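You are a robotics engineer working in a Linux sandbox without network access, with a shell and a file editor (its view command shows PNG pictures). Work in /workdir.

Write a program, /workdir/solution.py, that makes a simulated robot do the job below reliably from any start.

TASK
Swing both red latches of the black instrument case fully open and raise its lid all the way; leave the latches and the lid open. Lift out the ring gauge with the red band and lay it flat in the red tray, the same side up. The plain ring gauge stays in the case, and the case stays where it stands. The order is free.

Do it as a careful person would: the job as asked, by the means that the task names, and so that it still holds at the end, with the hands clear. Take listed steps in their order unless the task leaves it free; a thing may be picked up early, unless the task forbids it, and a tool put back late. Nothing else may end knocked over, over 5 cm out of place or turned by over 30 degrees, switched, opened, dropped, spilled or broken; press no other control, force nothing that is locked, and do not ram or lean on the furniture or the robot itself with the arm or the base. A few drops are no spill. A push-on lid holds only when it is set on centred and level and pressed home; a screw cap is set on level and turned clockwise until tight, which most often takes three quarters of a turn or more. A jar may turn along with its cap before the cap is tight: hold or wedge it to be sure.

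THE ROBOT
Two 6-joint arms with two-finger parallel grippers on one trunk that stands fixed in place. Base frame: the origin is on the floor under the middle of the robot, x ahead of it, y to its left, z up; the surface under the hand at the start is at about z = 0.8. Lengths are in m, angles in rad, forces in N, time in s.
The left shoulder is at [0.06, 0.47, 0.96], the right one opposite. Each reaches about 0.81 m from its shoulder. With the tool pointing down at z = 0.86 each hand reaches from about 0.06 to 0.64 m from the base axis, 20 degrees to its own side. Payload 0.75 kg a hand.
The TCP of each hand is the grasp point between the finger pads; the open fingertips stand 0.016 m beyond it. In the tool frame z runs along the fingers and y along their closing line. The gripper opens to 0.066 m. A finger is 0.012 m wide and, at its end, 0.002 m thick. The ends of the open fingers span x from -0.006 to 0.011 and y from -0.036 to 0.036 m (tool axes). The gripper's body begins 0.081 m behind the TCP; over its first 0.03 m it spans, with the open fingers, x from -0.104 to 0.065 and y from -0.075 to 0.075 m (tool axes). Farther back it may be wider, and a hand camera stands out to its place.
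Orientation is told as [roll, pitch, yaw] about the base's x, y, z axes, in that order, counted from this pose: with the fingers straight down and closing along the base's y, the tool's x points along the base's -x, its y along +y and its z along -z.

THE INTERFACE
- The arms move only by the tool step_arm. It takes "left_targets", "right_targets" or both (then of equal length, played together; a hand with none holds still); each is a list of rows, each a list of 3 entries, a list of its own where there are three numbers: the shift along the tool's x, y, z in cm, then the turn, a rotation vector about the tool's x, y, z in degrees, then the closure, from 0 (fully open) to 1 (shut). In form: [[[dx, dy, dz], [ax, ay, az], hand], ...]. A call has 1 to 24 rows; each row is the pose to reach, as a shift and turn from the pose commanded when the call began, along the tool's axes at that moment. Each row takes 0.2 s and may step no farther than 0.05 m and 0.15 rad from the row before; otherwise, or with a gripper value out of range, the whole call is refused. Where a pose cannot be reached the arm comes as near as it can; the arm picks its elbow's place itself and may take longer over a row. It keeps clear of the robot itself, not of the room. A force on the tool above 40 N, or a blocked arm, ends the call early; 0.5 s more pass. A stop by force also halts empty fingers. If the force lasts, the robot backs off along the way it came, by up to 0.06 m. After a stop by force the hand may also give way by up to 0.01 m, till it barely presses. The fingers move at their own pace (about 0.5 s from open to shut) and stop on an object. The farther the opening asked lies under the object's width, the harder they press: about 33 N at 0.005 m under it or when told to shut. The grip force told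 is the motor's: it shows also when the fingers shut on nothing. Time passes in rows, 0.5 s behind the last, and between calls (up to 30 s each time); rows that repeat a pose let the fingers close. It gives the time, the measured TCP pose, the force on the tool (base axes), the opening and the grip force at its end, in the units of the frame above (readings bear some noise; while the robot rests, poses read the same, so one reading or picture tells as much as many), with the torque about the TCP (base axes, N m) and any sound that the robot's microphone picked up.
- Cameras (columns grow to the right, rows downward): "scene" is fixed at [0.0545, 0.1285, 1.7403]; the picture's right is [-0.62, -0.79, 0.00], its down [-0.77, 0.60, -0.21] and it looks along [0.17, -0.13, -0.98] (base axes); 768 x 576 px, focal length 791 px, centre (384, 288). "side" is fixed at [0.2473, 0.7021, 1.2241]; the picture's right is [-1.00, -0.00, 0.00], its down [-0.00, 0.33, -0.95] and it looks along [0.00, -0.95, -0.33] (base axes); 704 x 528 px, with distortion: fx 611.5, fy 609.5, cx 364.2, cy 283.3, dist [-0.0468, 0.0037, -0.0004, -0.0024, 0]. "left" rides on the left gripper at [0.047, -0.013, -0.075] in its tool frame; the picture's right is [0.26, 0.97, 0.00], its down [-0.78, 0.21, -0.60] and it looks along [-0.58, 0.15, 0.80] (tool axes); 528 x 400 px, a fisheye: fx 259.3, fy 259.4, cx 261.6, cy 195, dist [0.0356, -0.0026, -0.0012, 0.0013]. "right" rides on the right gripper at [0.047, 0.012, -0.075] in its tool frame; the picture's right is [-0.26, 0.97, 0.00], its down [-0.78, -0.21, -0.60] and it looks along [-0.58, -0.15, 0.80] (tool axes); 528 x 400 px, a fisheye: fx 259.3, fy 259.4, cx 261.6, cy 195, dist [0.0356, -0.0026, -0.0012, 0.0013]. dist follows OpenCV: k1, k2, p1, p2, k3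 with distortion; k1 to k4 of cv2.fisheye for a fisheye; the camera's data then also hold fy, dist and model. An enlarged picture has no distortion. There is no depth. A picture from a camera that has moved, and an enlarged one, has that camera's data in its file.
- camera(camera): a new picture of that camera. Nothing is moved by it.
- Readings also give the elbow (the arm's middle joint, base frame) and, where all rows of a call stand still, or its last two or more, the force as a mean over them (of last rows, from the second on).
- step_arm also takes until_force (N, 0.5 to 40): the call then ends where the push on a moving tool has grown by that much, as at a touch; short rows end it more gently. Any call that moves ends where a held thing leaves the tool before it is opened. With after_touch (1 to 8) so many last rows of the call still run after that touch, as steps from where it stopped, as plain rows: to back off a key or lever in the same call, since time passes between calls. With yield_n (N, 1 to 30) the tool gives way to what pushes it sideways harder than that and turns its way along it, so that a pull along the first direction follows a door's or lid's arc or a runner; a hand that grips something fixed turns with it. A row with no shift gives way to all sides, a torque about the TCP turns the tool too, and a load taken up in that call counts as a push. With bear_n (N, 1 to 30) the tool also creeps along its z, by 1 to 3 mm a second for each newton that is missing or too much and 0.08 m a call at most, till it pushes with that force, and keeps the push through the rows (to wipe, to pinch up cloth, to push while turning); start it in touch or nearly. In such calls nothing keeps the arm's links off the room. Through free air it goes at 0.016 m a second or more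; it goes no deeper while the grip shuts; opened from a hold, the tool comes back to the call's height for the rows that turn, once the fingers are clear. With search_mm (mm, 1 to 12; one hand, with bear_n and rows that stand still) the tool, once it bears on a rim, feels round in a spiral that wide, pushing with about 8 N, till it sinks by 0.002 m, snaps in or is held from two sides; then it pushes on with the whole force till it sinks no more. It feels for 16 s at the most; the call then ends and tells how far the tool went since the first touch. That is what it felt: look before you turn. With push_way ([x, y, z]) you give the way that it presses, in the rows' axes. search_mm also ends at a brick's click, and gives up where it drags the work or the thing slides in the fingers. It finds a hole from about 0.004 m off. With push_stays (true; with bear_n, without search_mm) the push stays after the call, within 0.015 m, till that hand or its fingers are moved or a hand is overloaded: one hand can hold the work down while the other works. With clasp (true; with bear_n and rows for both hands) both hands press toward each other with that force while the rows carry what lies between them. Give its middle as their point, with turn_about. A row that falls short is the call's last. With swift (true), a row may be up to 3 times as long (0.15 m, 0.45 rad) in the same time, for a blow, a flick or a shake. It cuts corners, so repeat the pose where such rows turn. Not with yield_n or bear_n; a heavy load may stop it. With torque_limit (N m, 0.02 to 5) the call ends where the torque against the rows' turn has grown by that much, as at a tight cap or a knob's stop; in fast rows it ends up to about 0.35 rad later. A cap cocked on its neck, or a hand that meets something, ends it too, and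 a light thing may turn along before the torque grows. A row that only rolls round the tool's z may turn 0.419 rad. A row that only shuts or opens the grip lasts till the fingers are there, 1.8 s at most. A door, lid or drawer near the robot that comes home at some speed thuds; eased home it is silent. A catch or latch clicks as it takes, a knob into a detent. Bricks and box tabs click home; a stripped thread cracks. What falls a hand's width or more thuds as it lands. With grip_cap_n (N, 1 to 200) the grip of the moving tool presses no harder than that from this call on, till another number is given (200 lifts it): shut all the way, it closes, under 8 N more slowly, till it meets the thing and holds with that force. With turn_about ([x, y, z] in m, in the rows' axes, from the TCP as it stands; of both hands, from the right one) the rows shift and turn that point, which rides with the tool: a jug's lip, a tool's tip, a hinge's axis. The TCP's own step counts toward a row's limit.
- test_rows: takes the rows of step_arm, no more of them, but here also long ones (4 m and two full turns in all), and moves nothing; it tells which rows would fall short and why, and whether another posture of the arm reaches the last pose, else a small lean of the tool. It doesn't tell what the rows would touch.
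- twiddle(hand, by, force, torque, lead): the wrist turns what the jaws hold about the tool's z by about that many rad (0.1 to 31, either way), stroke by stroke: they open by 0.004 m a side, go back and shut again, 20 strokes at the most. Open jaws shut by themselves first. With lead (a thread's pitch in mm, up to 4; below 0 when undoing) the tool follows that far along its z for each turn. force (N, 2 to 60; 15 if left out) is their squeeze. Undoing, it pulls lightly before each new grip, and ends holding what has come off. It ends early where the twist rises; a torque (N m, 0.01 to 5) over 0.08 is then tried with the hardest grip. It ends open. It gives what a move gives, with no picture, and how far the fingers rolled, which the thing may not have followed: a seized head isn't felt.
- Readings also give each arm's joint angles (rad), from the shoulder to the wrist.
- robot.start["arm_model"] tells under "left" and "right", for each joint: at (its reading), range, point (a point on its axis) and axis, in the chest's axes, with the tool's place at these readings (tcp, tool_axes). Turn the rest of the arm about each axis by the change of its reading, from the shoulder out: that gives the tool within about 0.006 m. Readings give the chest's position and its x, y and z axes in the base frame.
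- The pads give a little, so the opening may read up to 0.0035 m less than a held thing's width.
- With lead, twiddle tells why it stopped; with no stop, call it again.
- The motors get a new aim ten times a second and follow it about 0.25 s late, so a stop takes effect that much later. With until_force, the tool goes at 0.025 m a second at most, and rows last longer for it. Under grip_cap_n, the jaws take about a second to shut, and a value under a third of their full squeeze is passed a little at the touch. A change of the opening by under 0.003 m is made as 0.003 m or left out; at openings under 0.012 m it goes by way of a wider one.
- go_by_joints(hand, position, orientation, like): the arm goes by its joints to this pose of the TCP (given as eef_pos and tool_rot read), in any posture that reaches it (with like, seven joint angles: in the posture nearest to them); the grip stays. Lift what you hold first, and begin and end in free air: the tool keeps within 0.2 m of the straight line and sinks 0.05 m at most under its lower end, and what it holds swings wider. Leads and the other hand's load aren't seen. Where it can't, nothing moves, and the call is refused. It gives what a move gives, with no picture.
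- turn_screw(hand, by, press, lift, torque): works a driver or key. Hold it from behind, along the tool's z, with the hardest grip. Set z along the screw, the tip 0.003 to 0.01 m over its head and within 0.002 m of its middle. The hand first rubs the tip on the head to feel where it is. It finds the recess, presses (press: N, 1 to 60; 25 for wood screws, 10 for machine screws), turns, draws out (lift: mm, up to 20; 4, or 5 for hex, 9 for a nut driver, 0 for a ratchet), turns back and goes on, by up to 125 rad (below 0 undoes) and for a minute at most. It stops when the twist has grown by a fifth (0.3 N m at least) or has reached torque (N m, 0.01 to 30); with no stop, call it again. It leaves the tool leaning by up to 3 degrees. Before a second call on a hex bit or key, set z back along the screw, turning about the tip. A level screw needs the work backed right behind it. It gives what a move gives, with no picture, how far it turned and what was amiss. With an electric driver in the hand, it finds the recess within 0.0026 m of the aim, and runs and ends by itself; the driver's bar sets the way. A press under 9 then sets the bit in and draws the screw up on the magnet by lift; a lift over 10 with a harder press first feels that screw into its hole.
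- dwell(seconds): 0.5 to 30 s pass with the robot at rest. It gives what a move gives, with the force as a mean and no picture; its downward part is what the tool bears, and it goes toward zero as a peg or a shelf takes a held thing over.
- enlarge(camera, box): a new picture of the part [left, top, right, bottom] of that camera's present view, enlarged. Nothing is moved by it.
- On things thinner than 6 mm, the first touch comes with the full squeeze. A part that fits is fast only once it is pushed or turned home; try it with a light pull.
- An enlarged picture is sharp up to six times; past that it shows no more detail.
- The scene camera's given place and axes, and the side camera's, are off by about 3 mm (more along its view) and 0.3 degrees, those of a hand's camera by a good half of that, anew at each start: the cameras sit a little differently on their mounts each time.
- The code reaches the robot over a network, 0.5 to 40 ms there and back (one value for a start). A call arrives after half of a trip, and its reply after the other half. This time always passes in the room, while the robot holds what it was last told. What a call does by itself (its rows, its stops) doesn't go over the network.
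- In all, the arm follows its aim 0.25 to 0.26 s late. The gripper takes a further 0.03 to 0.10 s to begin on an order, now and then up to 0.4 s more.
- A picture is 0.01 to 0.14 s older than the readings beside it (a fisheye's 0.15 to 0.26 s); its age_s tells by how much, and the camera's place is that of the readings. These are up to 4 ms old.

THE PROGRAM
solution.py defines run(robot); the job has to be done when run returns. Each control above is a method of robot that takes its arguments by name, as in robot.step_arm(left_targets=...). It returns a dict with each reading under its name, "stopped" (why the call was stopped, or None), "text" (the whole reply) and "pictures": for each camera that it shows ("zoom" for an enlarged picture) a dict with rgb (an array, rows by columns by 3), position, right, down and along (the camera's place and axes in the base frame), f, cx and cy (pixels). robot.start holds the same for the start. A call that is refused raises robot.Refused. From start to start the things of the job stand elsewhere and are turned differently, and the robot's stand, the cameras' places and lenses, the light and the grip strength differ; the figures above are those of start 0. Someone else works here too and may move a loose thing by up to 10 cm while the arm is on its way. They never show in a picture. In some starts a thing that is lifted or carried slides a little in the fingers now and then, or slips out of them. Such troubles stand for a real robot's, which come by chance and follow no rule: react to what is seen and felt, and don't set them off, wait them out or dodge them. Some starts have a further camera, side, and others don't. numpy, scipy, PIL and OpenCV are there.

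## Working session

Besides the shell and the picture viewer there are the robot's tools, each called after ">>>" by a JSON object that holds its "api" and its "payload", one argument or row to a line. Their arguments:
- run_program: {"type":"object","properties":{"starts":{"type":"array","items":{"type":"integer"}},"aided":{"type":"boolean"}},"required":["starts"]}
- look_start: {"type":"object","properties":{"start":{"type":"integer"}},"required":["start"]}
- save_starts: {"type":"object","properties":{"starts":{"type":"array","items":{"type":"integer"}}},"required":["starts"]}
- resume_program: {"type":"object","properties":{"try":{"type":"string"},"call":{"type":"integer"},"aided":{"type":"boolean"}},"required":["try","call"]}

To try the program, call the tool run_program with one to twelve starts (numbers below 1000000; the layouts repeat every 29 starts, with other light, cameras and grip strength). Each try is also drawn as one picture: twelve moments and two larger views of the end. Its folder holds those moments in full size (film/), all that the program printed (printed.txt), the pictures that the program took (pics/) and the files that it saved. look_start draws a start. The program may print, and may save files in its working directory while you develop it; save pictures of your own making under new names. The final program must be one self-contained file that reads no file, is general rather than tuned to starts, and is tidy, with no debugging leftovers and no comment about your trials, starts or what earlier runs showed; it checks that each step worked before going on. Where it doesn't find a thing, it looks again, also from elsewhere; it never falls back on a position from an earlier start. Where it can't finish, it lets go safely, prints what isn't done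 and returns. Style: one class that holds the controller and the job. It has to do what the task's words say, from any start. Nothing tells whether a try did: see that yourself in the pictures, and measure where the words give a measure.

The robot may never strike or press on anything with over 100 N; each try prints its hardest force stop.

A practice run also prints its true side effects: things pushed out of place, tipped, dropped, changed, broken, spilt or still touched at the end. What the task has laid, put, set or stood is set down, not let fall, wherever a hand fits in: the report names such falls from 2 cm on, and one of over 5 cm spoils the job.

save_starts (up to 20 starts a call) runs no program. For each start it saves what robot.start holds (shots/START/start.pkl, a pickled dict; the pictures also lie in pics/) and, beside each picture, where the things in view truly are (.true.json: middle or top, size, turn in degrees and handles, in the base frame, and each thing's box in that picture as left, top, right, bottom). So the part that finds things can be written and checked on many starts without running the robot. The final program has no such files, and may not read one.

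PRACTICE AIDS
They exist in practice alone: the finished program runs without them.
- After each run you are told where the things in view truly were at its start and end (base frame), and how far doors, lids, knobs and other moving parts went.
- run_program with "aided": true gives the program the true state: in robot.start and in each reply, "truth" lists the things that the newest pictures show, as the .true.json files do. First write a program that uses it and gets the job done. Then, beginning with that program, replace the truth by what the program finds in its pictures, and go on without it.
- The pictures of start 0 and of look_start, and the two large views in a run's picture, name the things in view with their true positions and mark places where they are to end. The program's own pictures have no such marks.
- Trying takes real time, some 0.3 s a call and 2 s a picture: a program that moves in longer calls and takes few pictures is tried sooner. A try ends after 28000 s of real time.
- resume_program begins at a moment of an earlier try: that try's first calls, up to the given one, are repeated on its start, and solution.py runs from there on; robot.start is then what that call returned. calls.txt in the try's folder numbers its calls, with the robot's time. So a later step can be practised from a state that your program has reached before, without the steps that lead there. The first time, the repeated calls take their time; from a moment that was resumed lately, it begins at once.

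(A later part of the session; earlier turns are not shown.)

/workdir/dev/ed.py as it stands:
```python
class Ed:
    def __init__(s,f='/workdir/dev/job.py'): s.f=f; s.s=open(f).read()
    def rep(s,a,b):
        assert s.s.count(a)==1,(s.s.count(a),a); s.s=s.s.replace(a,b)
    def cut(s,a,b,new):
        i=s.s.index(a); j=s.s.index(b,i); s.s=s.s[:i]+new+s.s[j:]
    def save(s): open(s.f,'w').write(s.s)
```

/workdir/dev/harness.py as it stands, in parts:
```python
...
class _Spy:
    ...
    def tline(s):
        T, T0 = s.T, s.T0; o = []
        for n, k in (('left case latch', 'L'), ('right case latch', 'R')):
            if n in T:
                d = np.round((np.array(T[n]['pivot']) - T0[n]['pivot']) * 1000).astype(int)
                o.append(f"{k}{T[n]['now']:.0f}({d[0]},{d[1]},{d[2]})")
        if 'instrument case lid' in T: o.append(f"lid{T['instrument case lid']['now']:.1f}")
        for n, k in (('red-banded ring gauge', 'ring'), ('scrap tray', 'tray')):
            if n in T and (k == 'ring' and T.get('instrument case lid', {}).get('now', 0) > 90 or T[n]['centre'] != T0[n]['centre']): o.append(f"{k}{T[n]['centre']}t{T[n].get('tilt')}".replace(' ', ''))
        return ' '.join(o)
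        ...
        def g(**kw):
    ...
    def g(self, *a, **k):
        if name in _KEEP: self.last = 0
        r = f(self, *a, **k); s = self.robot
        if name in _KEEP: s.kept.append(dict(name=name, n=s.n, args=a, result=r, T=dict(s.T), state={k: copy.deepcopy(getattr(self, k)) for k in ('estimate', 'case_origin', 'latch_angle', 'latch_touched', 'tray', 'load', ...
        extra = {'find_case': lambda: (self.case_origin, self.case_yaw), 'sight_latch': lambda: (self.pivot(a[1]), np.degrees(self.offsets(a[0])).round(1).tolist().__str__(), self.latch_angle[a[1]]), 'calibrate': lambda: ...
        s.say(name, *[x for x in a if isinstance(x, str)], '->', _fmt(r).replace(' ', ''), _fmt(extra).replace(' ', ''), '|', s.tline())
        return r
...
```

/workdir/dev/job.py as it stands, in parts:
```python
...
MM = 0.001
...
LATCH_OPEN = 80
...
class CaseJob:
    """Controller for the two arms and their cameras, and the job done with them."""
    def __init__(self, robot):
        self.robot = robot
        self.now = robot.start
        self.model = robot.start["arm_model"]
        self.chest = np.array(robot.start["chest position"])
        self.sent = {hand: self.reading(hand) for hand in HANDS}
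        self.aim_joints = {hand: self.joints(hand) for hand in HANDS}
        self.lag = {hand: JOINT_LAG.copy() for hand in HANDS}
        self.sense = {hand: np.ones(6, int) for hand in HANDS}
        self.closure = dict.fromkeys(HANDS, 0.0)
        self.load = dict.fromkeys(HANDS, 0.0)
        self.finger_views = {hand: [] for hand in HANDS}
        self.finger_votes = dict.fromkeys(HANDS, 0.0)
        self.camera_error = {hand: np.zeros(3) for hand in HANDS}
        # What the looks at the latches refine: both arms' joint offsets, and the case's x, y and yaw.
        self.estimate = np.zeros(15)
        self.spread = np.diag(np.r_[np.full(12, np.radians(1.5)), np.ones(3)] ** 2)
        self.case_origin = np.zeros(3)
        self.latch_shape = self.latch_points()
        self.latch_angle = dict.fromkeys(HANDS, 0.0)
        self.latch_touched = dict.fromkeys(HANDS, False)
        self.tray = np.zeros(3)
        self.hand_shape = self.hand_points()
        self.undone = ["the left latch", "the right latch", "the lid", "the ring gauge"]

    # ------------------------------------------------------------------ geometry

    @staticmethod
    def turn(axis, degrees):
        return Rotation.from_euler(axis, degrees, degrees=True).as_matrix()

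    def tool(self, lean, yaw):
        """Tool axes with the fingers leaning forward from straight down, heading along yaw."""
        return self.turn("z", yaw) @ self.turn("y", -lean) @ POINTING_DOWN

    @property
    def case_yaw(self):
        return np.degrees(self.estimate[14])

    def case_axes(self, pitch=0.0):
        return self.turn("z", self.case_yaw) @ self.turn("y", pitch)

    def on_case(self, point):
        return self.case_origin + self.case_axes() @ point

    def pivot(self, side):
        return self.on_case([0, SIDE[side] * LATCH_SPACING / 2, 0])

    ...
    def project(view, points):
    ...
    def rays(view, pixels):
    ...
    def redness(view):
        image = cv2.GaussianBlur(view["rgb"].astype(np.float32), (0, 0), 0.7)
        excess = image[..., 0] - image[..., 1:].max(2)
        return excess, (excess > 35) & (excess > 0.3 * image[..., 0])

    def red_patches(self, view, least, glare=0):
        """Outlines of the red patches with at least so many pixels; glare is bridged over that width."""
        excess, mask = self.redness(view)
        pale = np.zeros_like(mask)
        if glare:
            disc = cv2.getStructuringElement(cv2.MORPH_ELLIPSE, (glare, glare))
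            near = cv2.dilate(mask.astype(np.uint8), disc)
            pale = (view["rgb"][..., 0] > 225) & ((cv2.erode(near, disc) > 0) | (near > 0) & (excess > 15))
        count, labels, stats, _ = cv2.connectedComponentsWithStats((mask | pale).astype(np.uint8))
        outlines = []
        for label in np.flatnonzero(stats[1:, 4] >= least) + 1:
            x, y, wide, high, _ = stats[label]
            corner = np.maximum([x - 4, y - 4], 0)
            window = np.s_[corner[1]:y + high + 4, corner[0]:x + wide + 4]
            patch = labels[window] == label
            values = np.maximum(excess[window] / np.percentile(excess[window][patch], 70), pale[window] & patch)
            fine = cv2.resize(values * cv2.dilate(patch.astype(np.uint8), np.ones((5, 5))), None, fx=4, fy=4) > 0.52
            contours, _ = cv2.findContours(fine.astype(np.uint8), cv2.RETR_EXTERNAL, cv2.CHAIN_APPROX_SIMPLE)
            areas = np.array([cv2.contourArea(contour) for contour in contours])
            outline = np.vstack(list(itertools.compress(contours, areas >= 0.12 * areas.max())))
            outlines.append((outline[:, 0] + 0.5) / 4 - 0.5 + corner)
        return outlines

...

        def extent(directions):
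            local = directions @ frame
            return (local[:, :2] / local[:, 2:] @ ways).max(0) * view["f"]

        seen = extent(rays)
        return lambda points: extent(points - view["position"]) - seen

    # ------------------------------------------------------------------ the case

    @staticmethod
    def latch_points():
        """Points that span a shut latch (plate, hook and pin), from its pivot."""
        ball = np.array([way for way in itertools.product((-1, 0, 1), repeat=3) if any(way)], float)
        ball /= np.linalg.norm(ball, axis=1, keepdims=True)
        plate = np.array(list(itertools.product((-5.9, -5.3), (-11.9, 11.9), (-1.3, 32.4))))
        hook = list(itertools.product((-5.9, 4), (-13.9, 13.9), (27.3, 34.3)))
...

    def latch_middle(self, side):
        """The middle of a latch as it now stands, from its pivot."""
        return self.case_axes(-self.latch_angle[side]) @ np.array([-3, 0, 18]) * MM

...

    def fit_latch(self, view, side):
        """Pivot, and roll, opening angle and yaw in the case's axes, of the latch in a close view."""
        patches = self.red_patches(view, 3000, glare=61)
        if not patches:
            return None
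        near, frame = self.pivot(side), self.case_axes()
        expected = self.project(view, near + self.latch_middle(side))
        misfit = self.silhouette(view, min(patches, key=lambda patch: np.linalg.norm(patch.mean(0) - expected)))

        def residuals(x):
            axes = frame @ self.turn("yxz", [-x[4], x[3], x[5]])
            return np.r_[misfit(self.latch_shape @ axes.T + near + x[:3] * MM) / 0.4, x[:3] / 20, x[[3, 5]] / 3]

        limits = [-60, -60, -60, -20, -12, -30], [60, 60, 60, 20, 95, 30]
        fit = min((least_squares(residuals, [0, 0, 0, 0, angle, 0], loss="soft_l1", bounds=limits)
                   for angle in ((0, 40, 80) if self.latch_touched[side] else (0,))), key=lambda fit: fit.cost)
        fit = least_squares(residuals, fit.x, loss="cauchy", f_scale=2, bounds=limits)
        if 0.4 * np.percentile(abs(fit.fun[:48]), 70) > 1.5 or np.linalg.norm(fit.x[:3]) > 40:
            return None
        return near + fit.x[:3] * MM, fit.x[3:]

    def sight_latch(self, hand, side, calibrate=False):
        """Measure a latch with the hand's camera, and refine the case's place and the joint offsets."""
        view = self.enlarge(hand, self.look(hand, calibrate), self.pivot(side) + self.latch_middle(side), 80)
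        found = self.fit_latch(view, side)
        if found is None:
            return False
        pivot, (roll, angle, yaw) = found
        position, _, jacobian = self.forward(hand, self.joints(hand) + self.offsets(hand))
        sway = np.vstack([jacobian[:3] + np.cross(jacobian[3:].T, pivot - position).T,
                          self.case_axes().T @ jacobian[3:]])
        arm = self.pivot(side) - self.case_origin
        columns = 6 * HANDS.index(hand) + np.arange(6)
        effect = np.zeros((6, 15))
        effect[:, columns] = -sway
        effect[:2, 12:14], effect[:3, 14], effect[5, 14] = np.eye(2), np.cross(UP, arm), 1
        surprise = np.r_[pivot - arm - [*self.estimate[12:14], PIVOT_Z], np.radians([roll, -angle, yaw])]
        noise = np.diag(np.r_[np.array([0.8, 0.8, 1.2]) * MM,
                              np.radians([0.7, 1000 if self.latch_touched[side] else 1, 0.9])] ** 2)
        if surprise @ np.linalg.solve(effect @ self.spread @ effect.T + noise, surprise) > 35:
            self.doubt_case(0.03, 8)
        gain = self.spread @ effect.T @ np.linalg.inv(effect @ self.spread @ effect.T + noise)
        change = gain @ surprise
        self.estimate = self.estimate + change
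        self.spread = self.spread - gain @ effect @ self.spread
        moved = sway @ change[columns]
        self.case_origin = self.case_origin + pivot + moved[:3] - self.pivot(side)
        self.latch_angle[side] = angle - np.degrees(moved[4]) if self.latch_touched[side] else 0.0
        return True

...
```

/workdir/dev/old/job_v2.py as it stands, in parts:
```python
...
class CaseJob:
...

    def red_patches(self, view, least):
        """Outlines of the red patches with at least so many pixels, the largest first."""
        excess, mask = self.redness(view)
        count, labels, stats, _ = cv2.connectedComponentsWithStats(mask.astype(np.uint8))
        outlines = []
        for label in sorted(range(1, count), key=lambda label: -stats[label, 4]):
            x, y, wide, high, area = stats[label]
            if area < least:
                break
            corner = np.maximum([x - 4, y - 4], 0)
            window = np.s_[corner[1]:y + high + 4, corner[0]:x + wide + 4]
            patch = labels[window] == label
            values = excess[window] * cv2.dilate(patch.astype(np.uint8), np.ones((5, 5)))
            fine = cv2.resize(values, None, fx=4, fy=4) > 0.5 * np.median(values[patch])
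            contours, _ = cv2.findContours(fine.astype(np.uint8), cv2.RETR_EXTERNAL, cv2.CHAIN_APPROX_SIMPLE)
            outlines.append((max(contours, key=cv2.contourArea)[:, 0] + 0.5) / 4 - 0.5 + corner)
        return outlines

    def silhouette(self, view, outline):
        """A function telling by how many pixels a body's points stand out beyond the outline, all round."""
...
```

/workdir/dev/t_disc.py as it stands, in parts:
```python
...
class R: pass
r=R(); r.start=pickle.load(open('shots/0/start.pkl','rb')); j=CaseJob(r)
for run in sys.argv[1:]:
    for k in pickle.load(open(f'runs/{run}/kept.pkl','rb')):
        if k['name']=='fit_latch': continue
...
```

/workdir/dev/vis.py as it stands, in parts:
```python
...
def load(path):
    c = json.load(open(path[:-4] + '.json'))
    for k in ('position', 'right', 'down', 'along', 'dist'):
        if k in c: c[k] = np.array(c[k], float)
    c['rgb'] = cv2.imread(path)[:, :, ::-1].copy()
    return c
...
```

View /tmp/v.png

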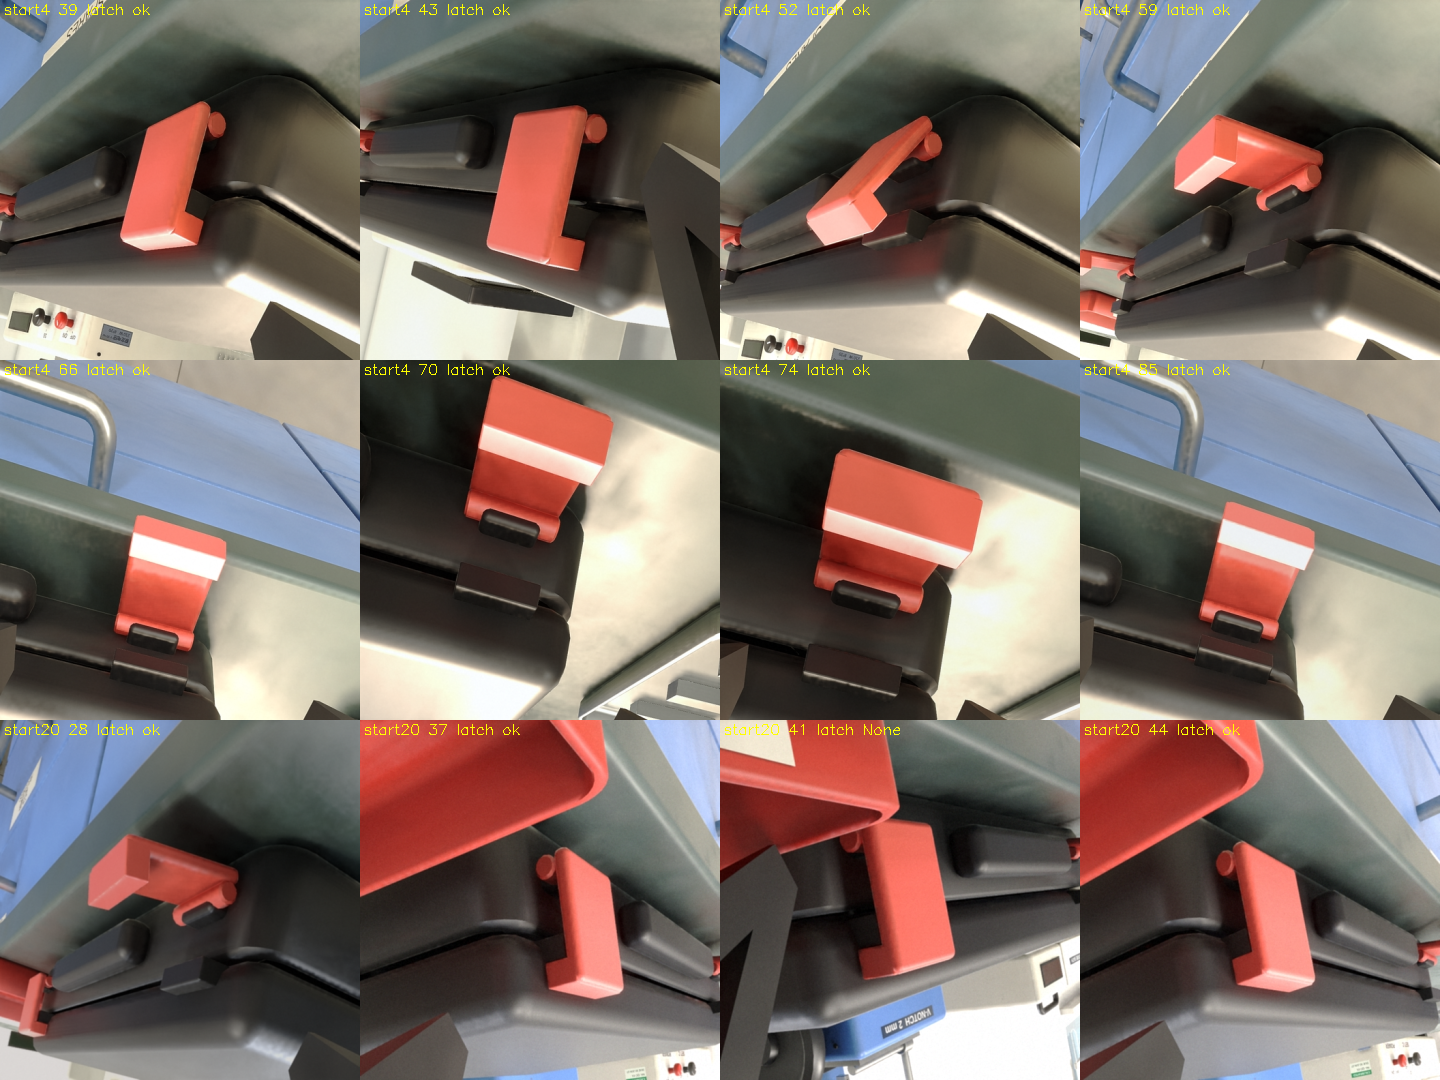

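```bash
cd /workdir && cp dev/job.py dev/old/job_v4.py && python3 - <<'E'
import sys; sys.path.insert(0,'dev')
from ed import Ed
e=Ed()
e.cut('    def red_patches(','    # ------------------------------------------------------------------ the case','''    def red_patches(self, view, least):
        """Outlines of the red patches with at least so many pixels."""
        excess, mask = self.redness(view)
        _, labels, stats, _ = cv2.connectedComponentsWithStats(mask.astype(np.uint8))
        outlines = []
        for label in np.flatnonzero(stats[1:, 4] >= least) + 1:
            x, y, wide, high, _ = stats[label]
            corner = np.maximum([x - 4, y - 4], 0)
            window = np.s_[corner[1]:y + high + 4, corner[0]:x + wide + 4]
            patch = labels[window] == label
            values = excess[window] / np.percentile(excess[window][patch], 70)
            fine = cv2.resize(values * cv2.dilate(patch.astype(np.uint8), np.ones((5, 5))), None, fx=4, fy=4) > 0.52
            contours, _ = cv2.findContours(fine.astype(np.uint8), cv2.RETR_EXTERNAL, cv2.CHAIN_APPROX_SIMPLE)
            areas = np.array([cv2.contourArea(contour) for contour in contours])
            outline = np.vstack(list(itertools.compress(contours, areas >= 0.12 * areas.max())))
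            outlines.append((outline[:, 0] + 0.5) / 4 - 0.5 + corner)
        return outlines

''')
e.cut('    @staticmethod\n    def latch_points(','    def latch_middle(','''    @staticmethod
    def latch_parts():
        """Points that span the plate, the hook and the pin of a shut latch, from its pivot."""
        ball = np.array([way for way in itertools.product((-1, 0, 1), repeat=3) if any(way)], float)
        ball /= np.linalg.norm(ball, axis=1, keepdims=True)
        plate = np.array(list(itertools.product((-5.9, -5.3), (-11.9, 11.9), (-1.3, 32.4))))
        hook = list(itertools.product((-5.9, 4), (-13.9, 13.9), (27.3, 34.3)))
        pin = [(3.3 * np.cos(angle), y, 3.3 * np.sin(angle))
               for angle in np.arange(12) * np.pi / 6 for y in (-13.5, 13.5)]
        return [np.reshape(part, (-1, 3)) * MM for part in (plate[:, None] + 2.1 * ball, hook, pin)]

''')
e.rep("self.latch_shape = self.latch_points()","self.latch_shape = self.latch_parts()")
e.cut('    def fit_latch(','    def sight_latch(','''    def latch_pixels(self, view, side, guess, points):
        """Where latch points show, for a guess of its shift (mm) and its roll, opening angle and yaw."""
        axes = self.case_axes() @ self.turn("yxz", [-guess[4], guess[3], guess[5]])
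        return self.project(view, points @ axes.T + self.pivot(side) + guess[:3] * MM)

    def latch_outline(self, view, side, guess):
        """The latch's shadow in the view, latch points along its outline, and the outline's normals there."""
        shadow, points, normals = np.zeros(view["rgb"].shape[:2], np.uint8), [], []
        for part in self.latch_shape:
            pixels = self.latch_pixels(view, side, guess, part)
            hull = cv2.convexHull(pixels.astype(np.float32), returnPoints=False)[:, 0]
            cv2.fillConvexPoly(shadow, np.round(pixels[hull]).astype(np.int32), 1)
            for first, second in zip(hull, np.roll(hull, -1)):
                way = pixels[second] - pixels[first]
                count = min(round(np.linalg.norm(way) / 6), 60)
                points += [part[first] + (k + 0.5) / count * (part[second] - part[first]) for k in range(count)]
                normals += [way[::-1] * [1, -1] / np.linalg.norm(way)] * count
        points, normals = np.array(points), np.array(normals)
        outside = self.latch_pixels(view, side, guess, points) + 2.5 * normals
        free = map_coordinates(shadow, outside.T[::-1], order=0, cval=1) == 0
        return shadow, points[free], normals[free]

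    def match_latch(self, view, side, red, angle):
        """How well a latch opened by this angle covers something red, and a guess of its place there."""
        guess = np.array([0, 0, 0, 0, angle, 0.0])
        shadow = self.latch_outline(view, side, guess)[0][::4, ::4].astype(np.float32)
        stencil = 2 * shadow - cv2.dilate(shadow, np.ones((9, 9)))
        scores = cv2.matchTemplate(np.pad(red[::4, ::4] - 0.5, 60), stencil, cv2.TM_CCORR)
        _, score, _, place = cv2.minMaxLoc(scores)
        middle = self.pivot(side) + self.latch_middle(side)
        ray = self.rays(view, self.project(view, middle) + 4 * (np.array(place) - 60))[0]
        guess[:3] = (view["position"] + ray * np.linalg.norm(middle - view["position"]) - middle) / MM
        return score, guess

    def snap_latch(self, view, side, red, guess):
        """Draw the latch's outline onto the edges of the red; gives the share that lies on one, and the fit."""
        share = 0.0
        for reach in (28, 20, 14, 9, 6, 4, 4):
            _, points, normals = self.latch_outline(view, side, guess)
            if len(points) < 40:
                return 0.0, guess
            steps = np.arange(-reach, reach + 0.1, 0.5)
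            probes = self.latch_pixels(view, side, guess, points)[:, None] + steps[:, None] * normals[:, None]
            inner, outer = (map_coordinates(red, (probes + way * normals[:, None]).T[::-1], order=1, mode="nearest").T
                            for way in (-2, 2))
            fall = inner - outer
            best = np.arange(len(points)), np.argmax(fall * (1 - 0.4 * (steps / reach) ** 2), axis=1)
            edge = fall[best] > 0.22

            def residuals(x):
                misses = np.sum((self.latch_pixels(view, side, x, points) - probes[best]) * normals, axis=1)
                return np.r_[misses[edge] / (0.5 + reach / 8), x[:3] / 25, x[[3, 5]] / 4, (x[4] - guess[4]) / 20]

            guess = least_squares(residuals, guess, loss="cauchy", max_nfev=12).x
            share = np.sum(abs(residuals(guess)[:-6]) < 1.5) / len(points)
        return share, guess

    def fit_latch(self, view, side):
        """Pivot, and roll, opening angle and yaw in the case's axes, of the latch in a close view."""
        red = np.tanh(np.maximum(self.redness(view)[0], 0) / 80)
        angles = range(0, LATCH_OPEN + 1, 10) if self.latch_touched[side] else [0]
        matches = sorted((self.match_latch(view, side, red, angle) for angle in angles), key=lambda match: -match[0])
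        share, fit = max((self.snap_latch(view, side, red, guess) for _, guess in matches[:3]), key=lambda fit: fit[0])
        self.last = share
        if share < 0.45 or np.linalg.norm(fit[:3]) > 45:
            return None
        return self.pivot(side) + fit[:3] * MM, fit[3:]

''')
e.save()
E
cat > dev/t_latch2.py <<'E'
import pickle,sys,glob,numpy as np,time,cv2
sys.path.insert(0,'dev')
from job import *
class R: pass
r=R(); r.start=pickle.load(open('shots/0/start.pkl','rb')); j=CaseJob(r)
rows=[];ims=[]
for run in sys.argv[1:]:
    for k in pickle.load(open(f'{run}/kept.pkl','rb')):
        if k['name']!='fit_latch': continue
        j.__dict__.update(k['state']); v,side=k['args']; t=time.time(); g=j.fit_latch(v,side); t=time.time()-t; o=k['result']; ta=k['T'].get(side+' case latch',{}).get('now',np.nan)
        d=np.full(6,np.nan) if g is None or o is None else np.r_[(g[0]-o[0])*1000,g[1]-o[1]]
        rows.append(np.r_[d,j.last,t,np.nan if g is None else g[1][1]-ta,np.nan if o is None else o[1][1]-ta])
        if not (np.abs(d[:3]).max()<1.5 and np.abs(d[3:]).max()<2) or j.last<0.6:
            print(run[5:],k['n'],side,ta,d.round(1).tolist(),round(j.last,2),None if g is None else g[1].round(1).tolist(),None if o is None else 'old')
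            im=v['rgb'].copy()
            if g is not None:
                x=np.r_[(g[0]-j.pivot(side))*1000,g[1]]; _,p,n=j.latch_outline(v,side,x)
                for u in j.latch_pixels(v,side,x,p): cv2.circle(im,tuple(np.round(u).astype(int).tolist()),1,(0,255,0),-1)
            im=cv2.resize(im,(360,360),interpolation=cv2.INTER_AREA); cv2.putText(im,f"{run[9:]} {k['n']}",(3,14),0,0.5,(255,255,0),1); ims.append(im)
rows=np.array(rows); print(len(rows),'median',np.nanmedian(rows,0).round(2),'mad',(1.5*np.nanmedian(abs(rows-np.nanmedian(rows,0)),0)).round(2),'share min',np.sort(rows[:,6])[:5].round(2))
ims=ims[:12]
if ims:
    while len(ims)%4: ims.append(ims[0]*0)
    cv2.imwrite('/tmp/v.png',np.vstack([np.hstack(ims[i:i+4]) for i in range(0,len(ims),4)])[...,::-1])
E
python3 dev/t_latch2.py runs/021_* runs/022_*
```

```text
021_start0 9 right 0.0 [-0.6, -1.9, 0.9, 0.9, 0.6, 2.0] 0.85 [-3.9, 3.2, 5.3] old
021_start0 13 right 0.0 [-1.0, -2.2, 0.1, 0.4, 0.1, 1.1] 0.87 [-0.4, 0.9, 1.4] old
021_start0 40 left 0.0 [-1.1, 2.1, 0.8, -1.3, 1.0, -2.4] 0.88 [-1.8, -0.0, 0.7] old
021_start0 44 left 0.0 [-0.9, 2.0, 0.1, -0.3, 0.4, -2.0] 0.85 [-0.2, 0.3, -0.8] old
021_start0 54 left 30.0 [-0.8, 1.8, 1.0, -0.1, 0.4, 0.2] 0.82 [-0.3, 30.5, -1.5] old
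021_start0 60 left 80.0 [-1.0, 1.9, 1.2, -1.4, -0.5, -0.6] 0.86 [-0.7, 80.5, -1.0] old
021_start0 67 left 80.0 [-1.1, -0.2, 2.6, -0.0, 1.6, 0.1] 0.87 [0.0, 82.8, -0.6] old
021_start0 71 left 80.0 [-1.5, -0.1, 1.6, 0.3, 0.3, 0.3] 0.85 [0.4, 80.8, 0.1] old
021_start0 75 left 80.0 [-1.9, -0.6, -2.2, -0.6, -6.5, -0.6] 0.84 [-0.4, 74.4, -0.6] old
021_start0 92 left 80.0 [-1.8, -0.1, 1.8, 0.5, 0.0, 0.4] 0.82 [0.5, 80.9, -0.2] old
021_start0 100 left 80.0 [-1.6, -0.1, 1.8, 0.2, 0.2, 0.3] 0.82 [0.3, 80.8, 0.4] old
021_start0 108 left 80.0 [-1.6, -0.2, 1.7, 0.3, 0.1, 0.3] 0.83 [0.3, 80.8, 0.3] old
021_start0 116 left 80.0 [-1.9, -0.2, 2.0, 0.5, -0.1, 0.3] 0.82 [0.4, 80.8, -0.0] old
021_start25 9 left 0.0 [1.1, -2.0, -1.3, 0.9, -0.2, -3.1] 0.77 [0.3, -1.7, -3.5] old
021_start25 13 left 0.0 [-0.6, 1.6, -0.1, -0.1, 0.2, -1.8] 0.87 [-0.6, -0.5, -1.0] old
021_start25 23 left 27.6 [-1.3, 2.5, 1.5, -0.2, -0.1, -0.5] 0.73 [-0.8, 27.3, -1.4] old
021_start25 40 right 0.0 [1.5, 1.5, -1.2, -0.5, 0.1, 3.3] 0.73 [-2.9, 0.4, 1.2] old
021_start25 44 right 0.0 [-0.4, -1.2, -0.2, -0.8, -0.7, 2.1] 0.87 [-1.4, -0.2, 2.1] old
021_start25 54 right 23.3 [1.5, 1.7, -1.5, -2.5, -0.6, 1.2] 0.71 [-2.4, 23.0, 2.1] old
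021_start25 69 right 80.0 [-1.3, 0.1, 3.1, 0.0, 1.1, -0.2] 0.88 [0.3, 81.4, 0.8] old
021_start25 73 right 80.0 [-2.4, 0.2, -2.3, -0.1, -7.6, -0.2] 0.85 [-0.2, 72.4, 0.1] old
021_start25 76 right 80.0 [-2.0, 0.5, -2.1, 0.5, -6.2, 0.3] 0.83 [0.4, 73.9, 0.6] old
021_start25 93 right 80.0 [-2.0, 0.5, -2.8, 0.9, -8.1, 0.4] 0.8 [0.8, 71.8, -1.4] old
021_start25 108 right 80.0 [-1.4, 0.1, 1.5, -0.0, 0.1, -0.1] 0.81 [0.0, 80.0, -2.4] old
022_start11 9 right 0.0 [-0.5, -1.8, 0.7, 1.1, 0.5, 2.2] 0.77 [-1.7, -0.1, 3.1] old
022_start11 29 right 80.0 [-0.9, -2.2, 1.1, 1.2, -0.6, 0.4] 0.87 [0.5, 80.1, 0.7] old
022_start11 38 left 0.0 [-1.0, 1.6, 0.7, -1.3, 0.8, -1.7] 0.85 [-0.2, -0.8, 2.5] old
022_start11 42 left 0.0 [-0.6, 1.4, -0.1, -0.5, 0.2, -2.4] 0.84 [-0.5, -0.2, -0.9] old
022_start11 58 left 80.0 [-1.0, 2.0, 1.3, -1.6, -0.6, -0.8] 0.85 [-0.9, 79.7, -0.3] old
022_start11 65 left 80.0 [-1.1, -0.3, 3.0, -0.3, 1.9, 0.1] 0.85 [0.5, 81.1, -0.2] old
022_start11 73 left 80.0 [-1.5, -0.4, -2.7, -0.6, -6.6, -0.2] 0.83 [-0.1, 73.7, -0.3] old
022_start11 88 left 80.0 [-1.7, -0.1, 1.7, 0.3, 0.0, 0.4] 0.78 [0.3, 80.7, 0.0] old
022_start11 96 left 80.0 [-1.6, -0.4, 1.8, 0.8, 0.4, -0.2] 0.77 [0.2, 80.8, 1.5] old
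022_start11 104 left 80.0 [nan, nan, nan, nan, nan, nan] 0.53 [-8.0, 20.9, -2.4] None
022_start11 111 left 80.0 [-1.1, -0.4, 1.5, 0.7, 0.4, 0.4] 0.78 [0.5, 81.0, -0.1] old
022_start14 13 right 0.0 [-1.1, -2.4, 0.0, 0.2, -0.0, 1.5] 0.86 [0.0, 0.5, 1.2] old
022_start14 29 right 80.0 [-0.9, -1.6, 1.0, 1.6, -0.7, 1.3] 0.88 [0.5, 80.5, 0.1] old
022_start14 38 left 0.0 [-0.9, 1.8, 0.9, -1.2, 1.1, -1.8] 0.88 [0.5, 1.3, -1.1] old
022_start14 42 left 0.0 [-1.2, 2.4, 0.2, -0.3, 0.2, -1.7] 0.8 [0.0, 0.5, -0.9] old
022_start14 52 left 34.1 [-1.0, 1.9, 1.2, -0.5, 0.4, -0.1] 0.84 [-0.6, 34.8, -1.7] old
022_start14 60 left 80.0 [-1.0, 1.7, 1.1, -1.4, -0.6, -0.7] 0.88 [-0.9, 80.5, -1.1] old
022_start14 67 left 80.0 [-1.0, -0.2, 2.4, 0.0, 1.2, 0.1] 0.86 [0.3, 82.0, -0.7] old
022_start14 71 left 80.0 [-1.5, -0.0, 1.6, 0.6, -0.1, 0.4] 0.85 [0.8, 80.3, 0.0] old
022_start14 99 left 80.0 [-1.5, -0.0, 1.5, 0.6, -0.2, 0.5] 0.85 [0.6, 80.6, 0.4] old
022_start19 13 right 0.0 [-1.0, -2.3, 0.0, 0.4, 0.4, 1.6] 0.88 [0.0, -1.2, 1.0] old
022_start19 39 left 0.0 [-1.1, 2.1, 0.6, -1.3, 0.8, -2.1] 0.88 [-2.6, -2.4, 2.7] old
022_start19 43 left 0.0 [-0.8, 1.9, -0.0, -0.1, 0.2, -1.8] 0.86 [-0.1, -0.5, -0.8] old
022_start19 60 left 80.0 [-1.0, 1.9, 1.1, -1.2, -0.6, -0.6] 0.89 [-0.7, 80.0, -1.1] old
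022_start19 67 left 80.0 [-1.1, -0.1, 2.8, 0.2, 1.9, 0.2] 0.86 [-0.1, 82.3, -0.6] old
022_start19 71 left 80.0 [-1.4, -0.0, 1.6, 0.4, 0.1, 0.4] 0.82 [0.2, 80.7, -0.0] old
022_start19 93 left 80.0 [-1.5, -0.0, 1.5, 0.4, 0.0, 0.4] 0.86 [0.3, 80.8, -0.1] old
022_start19 108 left 80.0 [-1.5, -0.1, 1.6, 0.3, 0.1, 0.3] 0.83 [0.2, 80.7, 0.2] old
022_start20 9 left 0.0 [-1.0, 1.5, 0.8, -1.2, 0.9, -1.8] 0.9 [0.4, 0.5, 2.4] old
022_start20 13 left 0.0 [-0.8, 1.8, -0.0, -0.2, 0.2, -1.7] 0.87 [-0.1, 0.5, -1.0] old
022_start20 28 left 80.0 [-0.9, 1.8, 1.0, -1.6, -0.7, -0.8] 0.9 [-0.8, 80.5, 0.1] old
022_start20 41 right 0.0 [nan, nan, nan, nan, nan, nan] 0.79 [0.7, -1.4, 0.9] None
022_start20 44 right 0.0 [-0.5, -1.3, 0.6, 1.5, 0.8, 2.0] 0.86 [0.9, -1.3, 1.6] old
022_start20 48 right 0.0 [nan, nan, nan, nan, nan, nan] 0.77 [0.8, -0.8, 1.1] None
022_start20 51 right 0.0 [-0.6, -1.5, 0.7, 1.4, 0.7, 2.0] 0.84 [0.6, -1.0, 1.8] old
022_start20 54 right 0.0 [nan, nan, nan, nan, nan, nan] 0.78 [1.1, -0.3, 1.0] None
022_start20 61 right 0.0 [nan, nan, nan, nan, nan, nan] 0.73 [-2.1, -2.3, 3.1] None
022_start20 68 right 0.0 [nan, nan, nan, nan, nan, nan] 0.76 [-0.6, -1.0, 3.1] None
022_start20 74 right 0.0 [nan, nan, nan, nan, nan, nan] 0.77 [1.2, 0.2, 0.9] None
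022_start20 81 right 0.0 [nan, nan, nan, nan, nan, nan] 0.77 [0.9, 0.2, 1.1] None
022_start20 88 right 0.0 [nan, nan, nan, nan, nan, nan] 0.74 [0.8, 0.1, 1.2] None
022_start20 91 right 0.0 [-0.7, -1.7, 0.7, 1.1, 0.6, 1.9] 0.84 [0.9, 0.0, 1.9] old
022_start20 94 right 0.0 [nan, nan, nan, nan, nan, nan] 0.78 [1.1, 0.4, 0.9] None
022_start27 9 left 0.0 [-0.6, 1.8, 0.8, -0.9, 0.3, -2.0] 0.88 [3.6, 1.6, -4.6] old
022_start27 13 left 0.0 [-0.7, 1.9, -0.0, -0.0, 0.2, -1.7] 0.85 [0.4, -0.0, -1.6] old
022_start27 31 left 80.0 [-0.8, 1.6, 1.0, -1.3, -0.4, -0.5] 0.87 [-0.3, 80.3, -0.3] old
022_start27 40 right 0.0 [-0.7, -1.5, 0.6, 1.1, 0.7, 2.2] 0.87 [0.3, 0.1, 0.1] old
022_start27 44 right 0.0 [-1.0, -2.3, 0.0, 0.1, 0.2, 1.9] 0.86 [-0.1, 0.0, 1.3] old
022_start27 54 right 33.4 [-0.8, -1.5, 0.9, 0.2, 0.3, -0.3] 0.7 [0.7, 33.8, 1.5] old
022_start27 62 right 80.0 [-0.9, -1.9, 1.1, 1.2, -0.6, 0.3] 0.89 [0.5, 80.5, 0.5] old
022_start27 68 right 80.0 [-1.0, 0.1, 2.6, -0.5, 1.4, -0.1] 0.83 [-0.1, 82.0, 0.5] old
022_start27 72 right 80.0 [-2.2, 0.3, -2.6, 0.3, -8.1, -0.0] 0.84 [-0.1, 72.7, 0.3] old
022_start3 9 left 0.0 [1.8, -3.2, -1.5, 0.6, 0.3, -3.1] 0.72 [3.3, 6.3, -8.4] old
022_start3 13 left 0.0 [-1.0, 2.4, 0.0, -0.1, 0.3, -1.9] 0.81 [-0.2, 2.7, -0.9] old
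022_start3 40 right 0.0 [nan, nan, nan, nan, nan, nan] 0.59 [-0.3, 0.1, 2.1] None
022_start3 50 right 0.0 [2.2, 2.7, -1.7, -0.3, 0.1, 3.1] 0.67 [-1.4, -1.5, 1.3] old
022_start3 54 right 0.0 [2.0, 2.5, -0.9, 0.2, 0.4, 3.5] 0.85 [0.1, 0.1, 2.8] old
022_start3 64 right 26.5 [1.2, 1.0, -1.3, -2.5, -0.4, 0.5] 0.66 [-1.7, 26.2, 2.1] old
022_start3 72 right 80.0 [-1.8, -2.2, 1.5, 1.2, -1.2, 2.2] 0.79 [0.8, 80.2, 1.2] old
022_start3 79 right 80.0 [-1.1, 0.1, 2.6, -0.3, 0.8, -0.3] 0.88 [0.2, 82.1, 1.3] old
022_start3 83 right 80.0 [-1.7, -0.1, 1.4, -0.6, -0.7, -0.7] 0.85 [-0.1, 80.5, 0.4] old
022_start3 103 right 80.0 [-1.6, -0.1, 1.3, -0.7, -0.8, -0.7] 0.85 [-0.6, 80.2, -0.0] old
022_start3 111 right 80.0 [-1.8, -0.1, -1.5, -0.3, -5.6, -0.5] 0.79 [-0.3, 75.4, -0.6] old
022_start3 119 right 80.0 [-1.9, -0.0, -1.5, -0.4, -5.9, -0.4] 0.8 [-0.2, 75.1, -0.4] old
022_start4 9 right 0.0 [1.3, 1.9, -1.3, -0.7, -0.2, 3.2] 0.76 [0.2, -3.3, 0.5] old
022_start4 13 right 0.0 [-0.7, -1.6, 0.0, 0.6, 0.2, 1.8] 0.83 [0.9, -0.3, 0.6] old
022_start4 23 right 30.3 [-1.1, -2.3, 1.0, -0.8, -0.5, 0.0] 0.75 [-0.1, 29.4, 1.8] old
022_start4 30 right 80.0 [-1.0, -2.1, 1.2, 1.3, -0.6, 0.8] 0.86 [0.9, 79.8, 1.0] old
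022_start4 39 left 0.0 [1.0, -1.2, -1.1, 0.4, -0.0, -3.0] 0.77 [3.6, 0.1, -5.0] old
022_start4 43 left 0.0 [0.2, 0.3, -0.3, -0.0, 0.2, -2.5] 0.85 [0.2, 0.3, -1.6] old
022_start4 59 left 80.0 [-1.0, 2.1, 1.4, -1.4, -0.7, -0.6] 0.88 [-0.3, 80.0, -0.6] old
022_start4 66 left 80.0 [-1.2, -0.3, 2.8, 0.2, 1.0, 0.1] 0.83 [0.2, 82.3, 0.2] old
022_start4 74 left 80.0 [7.6, 0.0, -3.6, 4.1, 5.8, 0.4] 0.76 [0.2, 80.3, 0.2] old
022_start4 85 left 80.0 [-1.1, -0.2, 2.9, 0.6, 1.6, 0.2] 0.83 [0.5, 82.6, -1.4] old
022_start4 92 left 80.0 [7.5, -0.1, -3.6, 4.2, 5.6, 0.3] 0.77 [1.0, 80.3, -0.2] old
022_start4 102 left 80.0 [-1.0, -0.2, 2.6, 0.6, 1.8, 0.1] 0.84 [0.7, 82.3, -1.5] old
022_start4 108 left 80.0 [7.6, -0.0, -3.7, 4.0, 5.8, 0.3] 0.78 [1.3, 80.4, -0.1] old
022_start8 9 right 0.0 [1.4, 1.4, -1.0, -0.6, -0.4, 3.6] 0.77 [-0.3, -2.0, -0.3] old
022_start8 13 right 0.0 [-0.7, -1.5, -0.0, 0.4, 0.2, 1.6] 0.86 [0.5, -0.2, 1.2] old
022_start8 30 right 80.0 [-0.8, -1.6, 0.8, 1.1, -0.5, 0.8] 0.89 [0.9, 80.0, 0.3] old
022_start8 39 left 0.0 [0.5, -0.4, -0.6, 0.3, -0.1, -2.9] 0.78 [4.0, -1.0, -5.6] old
022_start8 51 left 25.5 [0.5, -0.1, -0.5, 2.0, -0.3, 0.2] 0.73 [1.4, 25.2, -1.6] old
022_start8 59 left 80.0 [-0.8, 1.7, 1.1, -1.5, -0.5, -0.6] 0.85 [-0.4, 80.0, -0.1] old
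022_start8 66 left 80.0 [-1.5, -0.3, 3.0, 0.3, 0.8, 0.1] 0.8 [0.7, 83.0, 0.8] old
022_start8 70 left 80.0 [-1.4, -0.1, 1.6, 0.3, 0.0, 0.3] 0.83 [0.5, 80.5, 0.4] old
022_start8 97 left 80.0 [-1.6, -0.1, 1.7, 0.4, -0.1, 0.5] 0.84 [0.4, 80.5, 0.6] old
022_start8 103 left 80.0 [-1.5, -0.1, 1.6, 0.5, 0.2, 0.4] 0.8 [0.4, 80.4, 0.4] old
154 median [-0.96 -0.07  0.8   0.19  0.15  0.23  0.84  0.18  0.25  0.3 ] mad [0.56 1.65 0.99 0.75 0.58 0.83 0.05 0.05 0.66 0.72] share min [0.53 0.59 0.66 0.67 0.67]
```

```bash
cd /workdir && cat > dev/ovl.py <<'E'
"""ovl.py run:n ... overlays of the edge fit"""
import pickle,sys,numpy as np,cv2
sys.path.insert(0,'dev')
from job import *
class R: pass
r=R(); r.start=pickle.load(open('shots/0/start.pkl','rb')); j=CaseJob(r); ims=[]
for a in sys.argv[1:]:
    run,n=a.split(':'); k=[k for k in pickle.load(open(f'runs/{run}/kept.pkl','rb')) if k['name']=='fit_latch' and k['n']==int(n)][0]
    j.__dict__.update(k['state']); v,side=k['args']; g=j.fit_latch(v,side); im=v['rgb']; c=np.array([264,264]); h=264
    if g is not None:
        x=np.r_[(g[0]-j.pivot(side))*1000,g[1]]; _,p,nn=j.latch_outline(v,side,x); u=j.latch_pixels(v,side,x,p)
        c=np.round((u.min(0)+u.max(0))/2).astype(int); h=int(np.ptp(u,axis=0).max()/2)+14
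    s=240/h; M=np.float32([[s,0,240-s*c[0]],[0,s,240-s*c[1]]]); im=cv2.warpAffine(im,M,(480,480),flags=cv2.INTER_CUBIC)
    if g is not None:
        for q in u: cv2.circle(im,tuple(np.round((q-c)*s+240).astype(int).tolist()),1,(0,255,0),-1)
    cv2.putText(im,f"{a[4:]} {np.round(j.last,2)}",(3,14),0,0.5,(255,255,0),1); ims.append(im)
while len(ims)%3: ims.append(ims[0]*0)
cv2.imwrite('/tmp/v.png',np.vstack([np.hstack(ims[i:i+3]) for i in range(0,len(ims),3)])[...,::-1])
E
python3 dev/ovl.py 021_start0:9 021_start0:75 021_start25:9 021_start0:71 022_start11:104 022_start3:40
```

```text
(no output)
```

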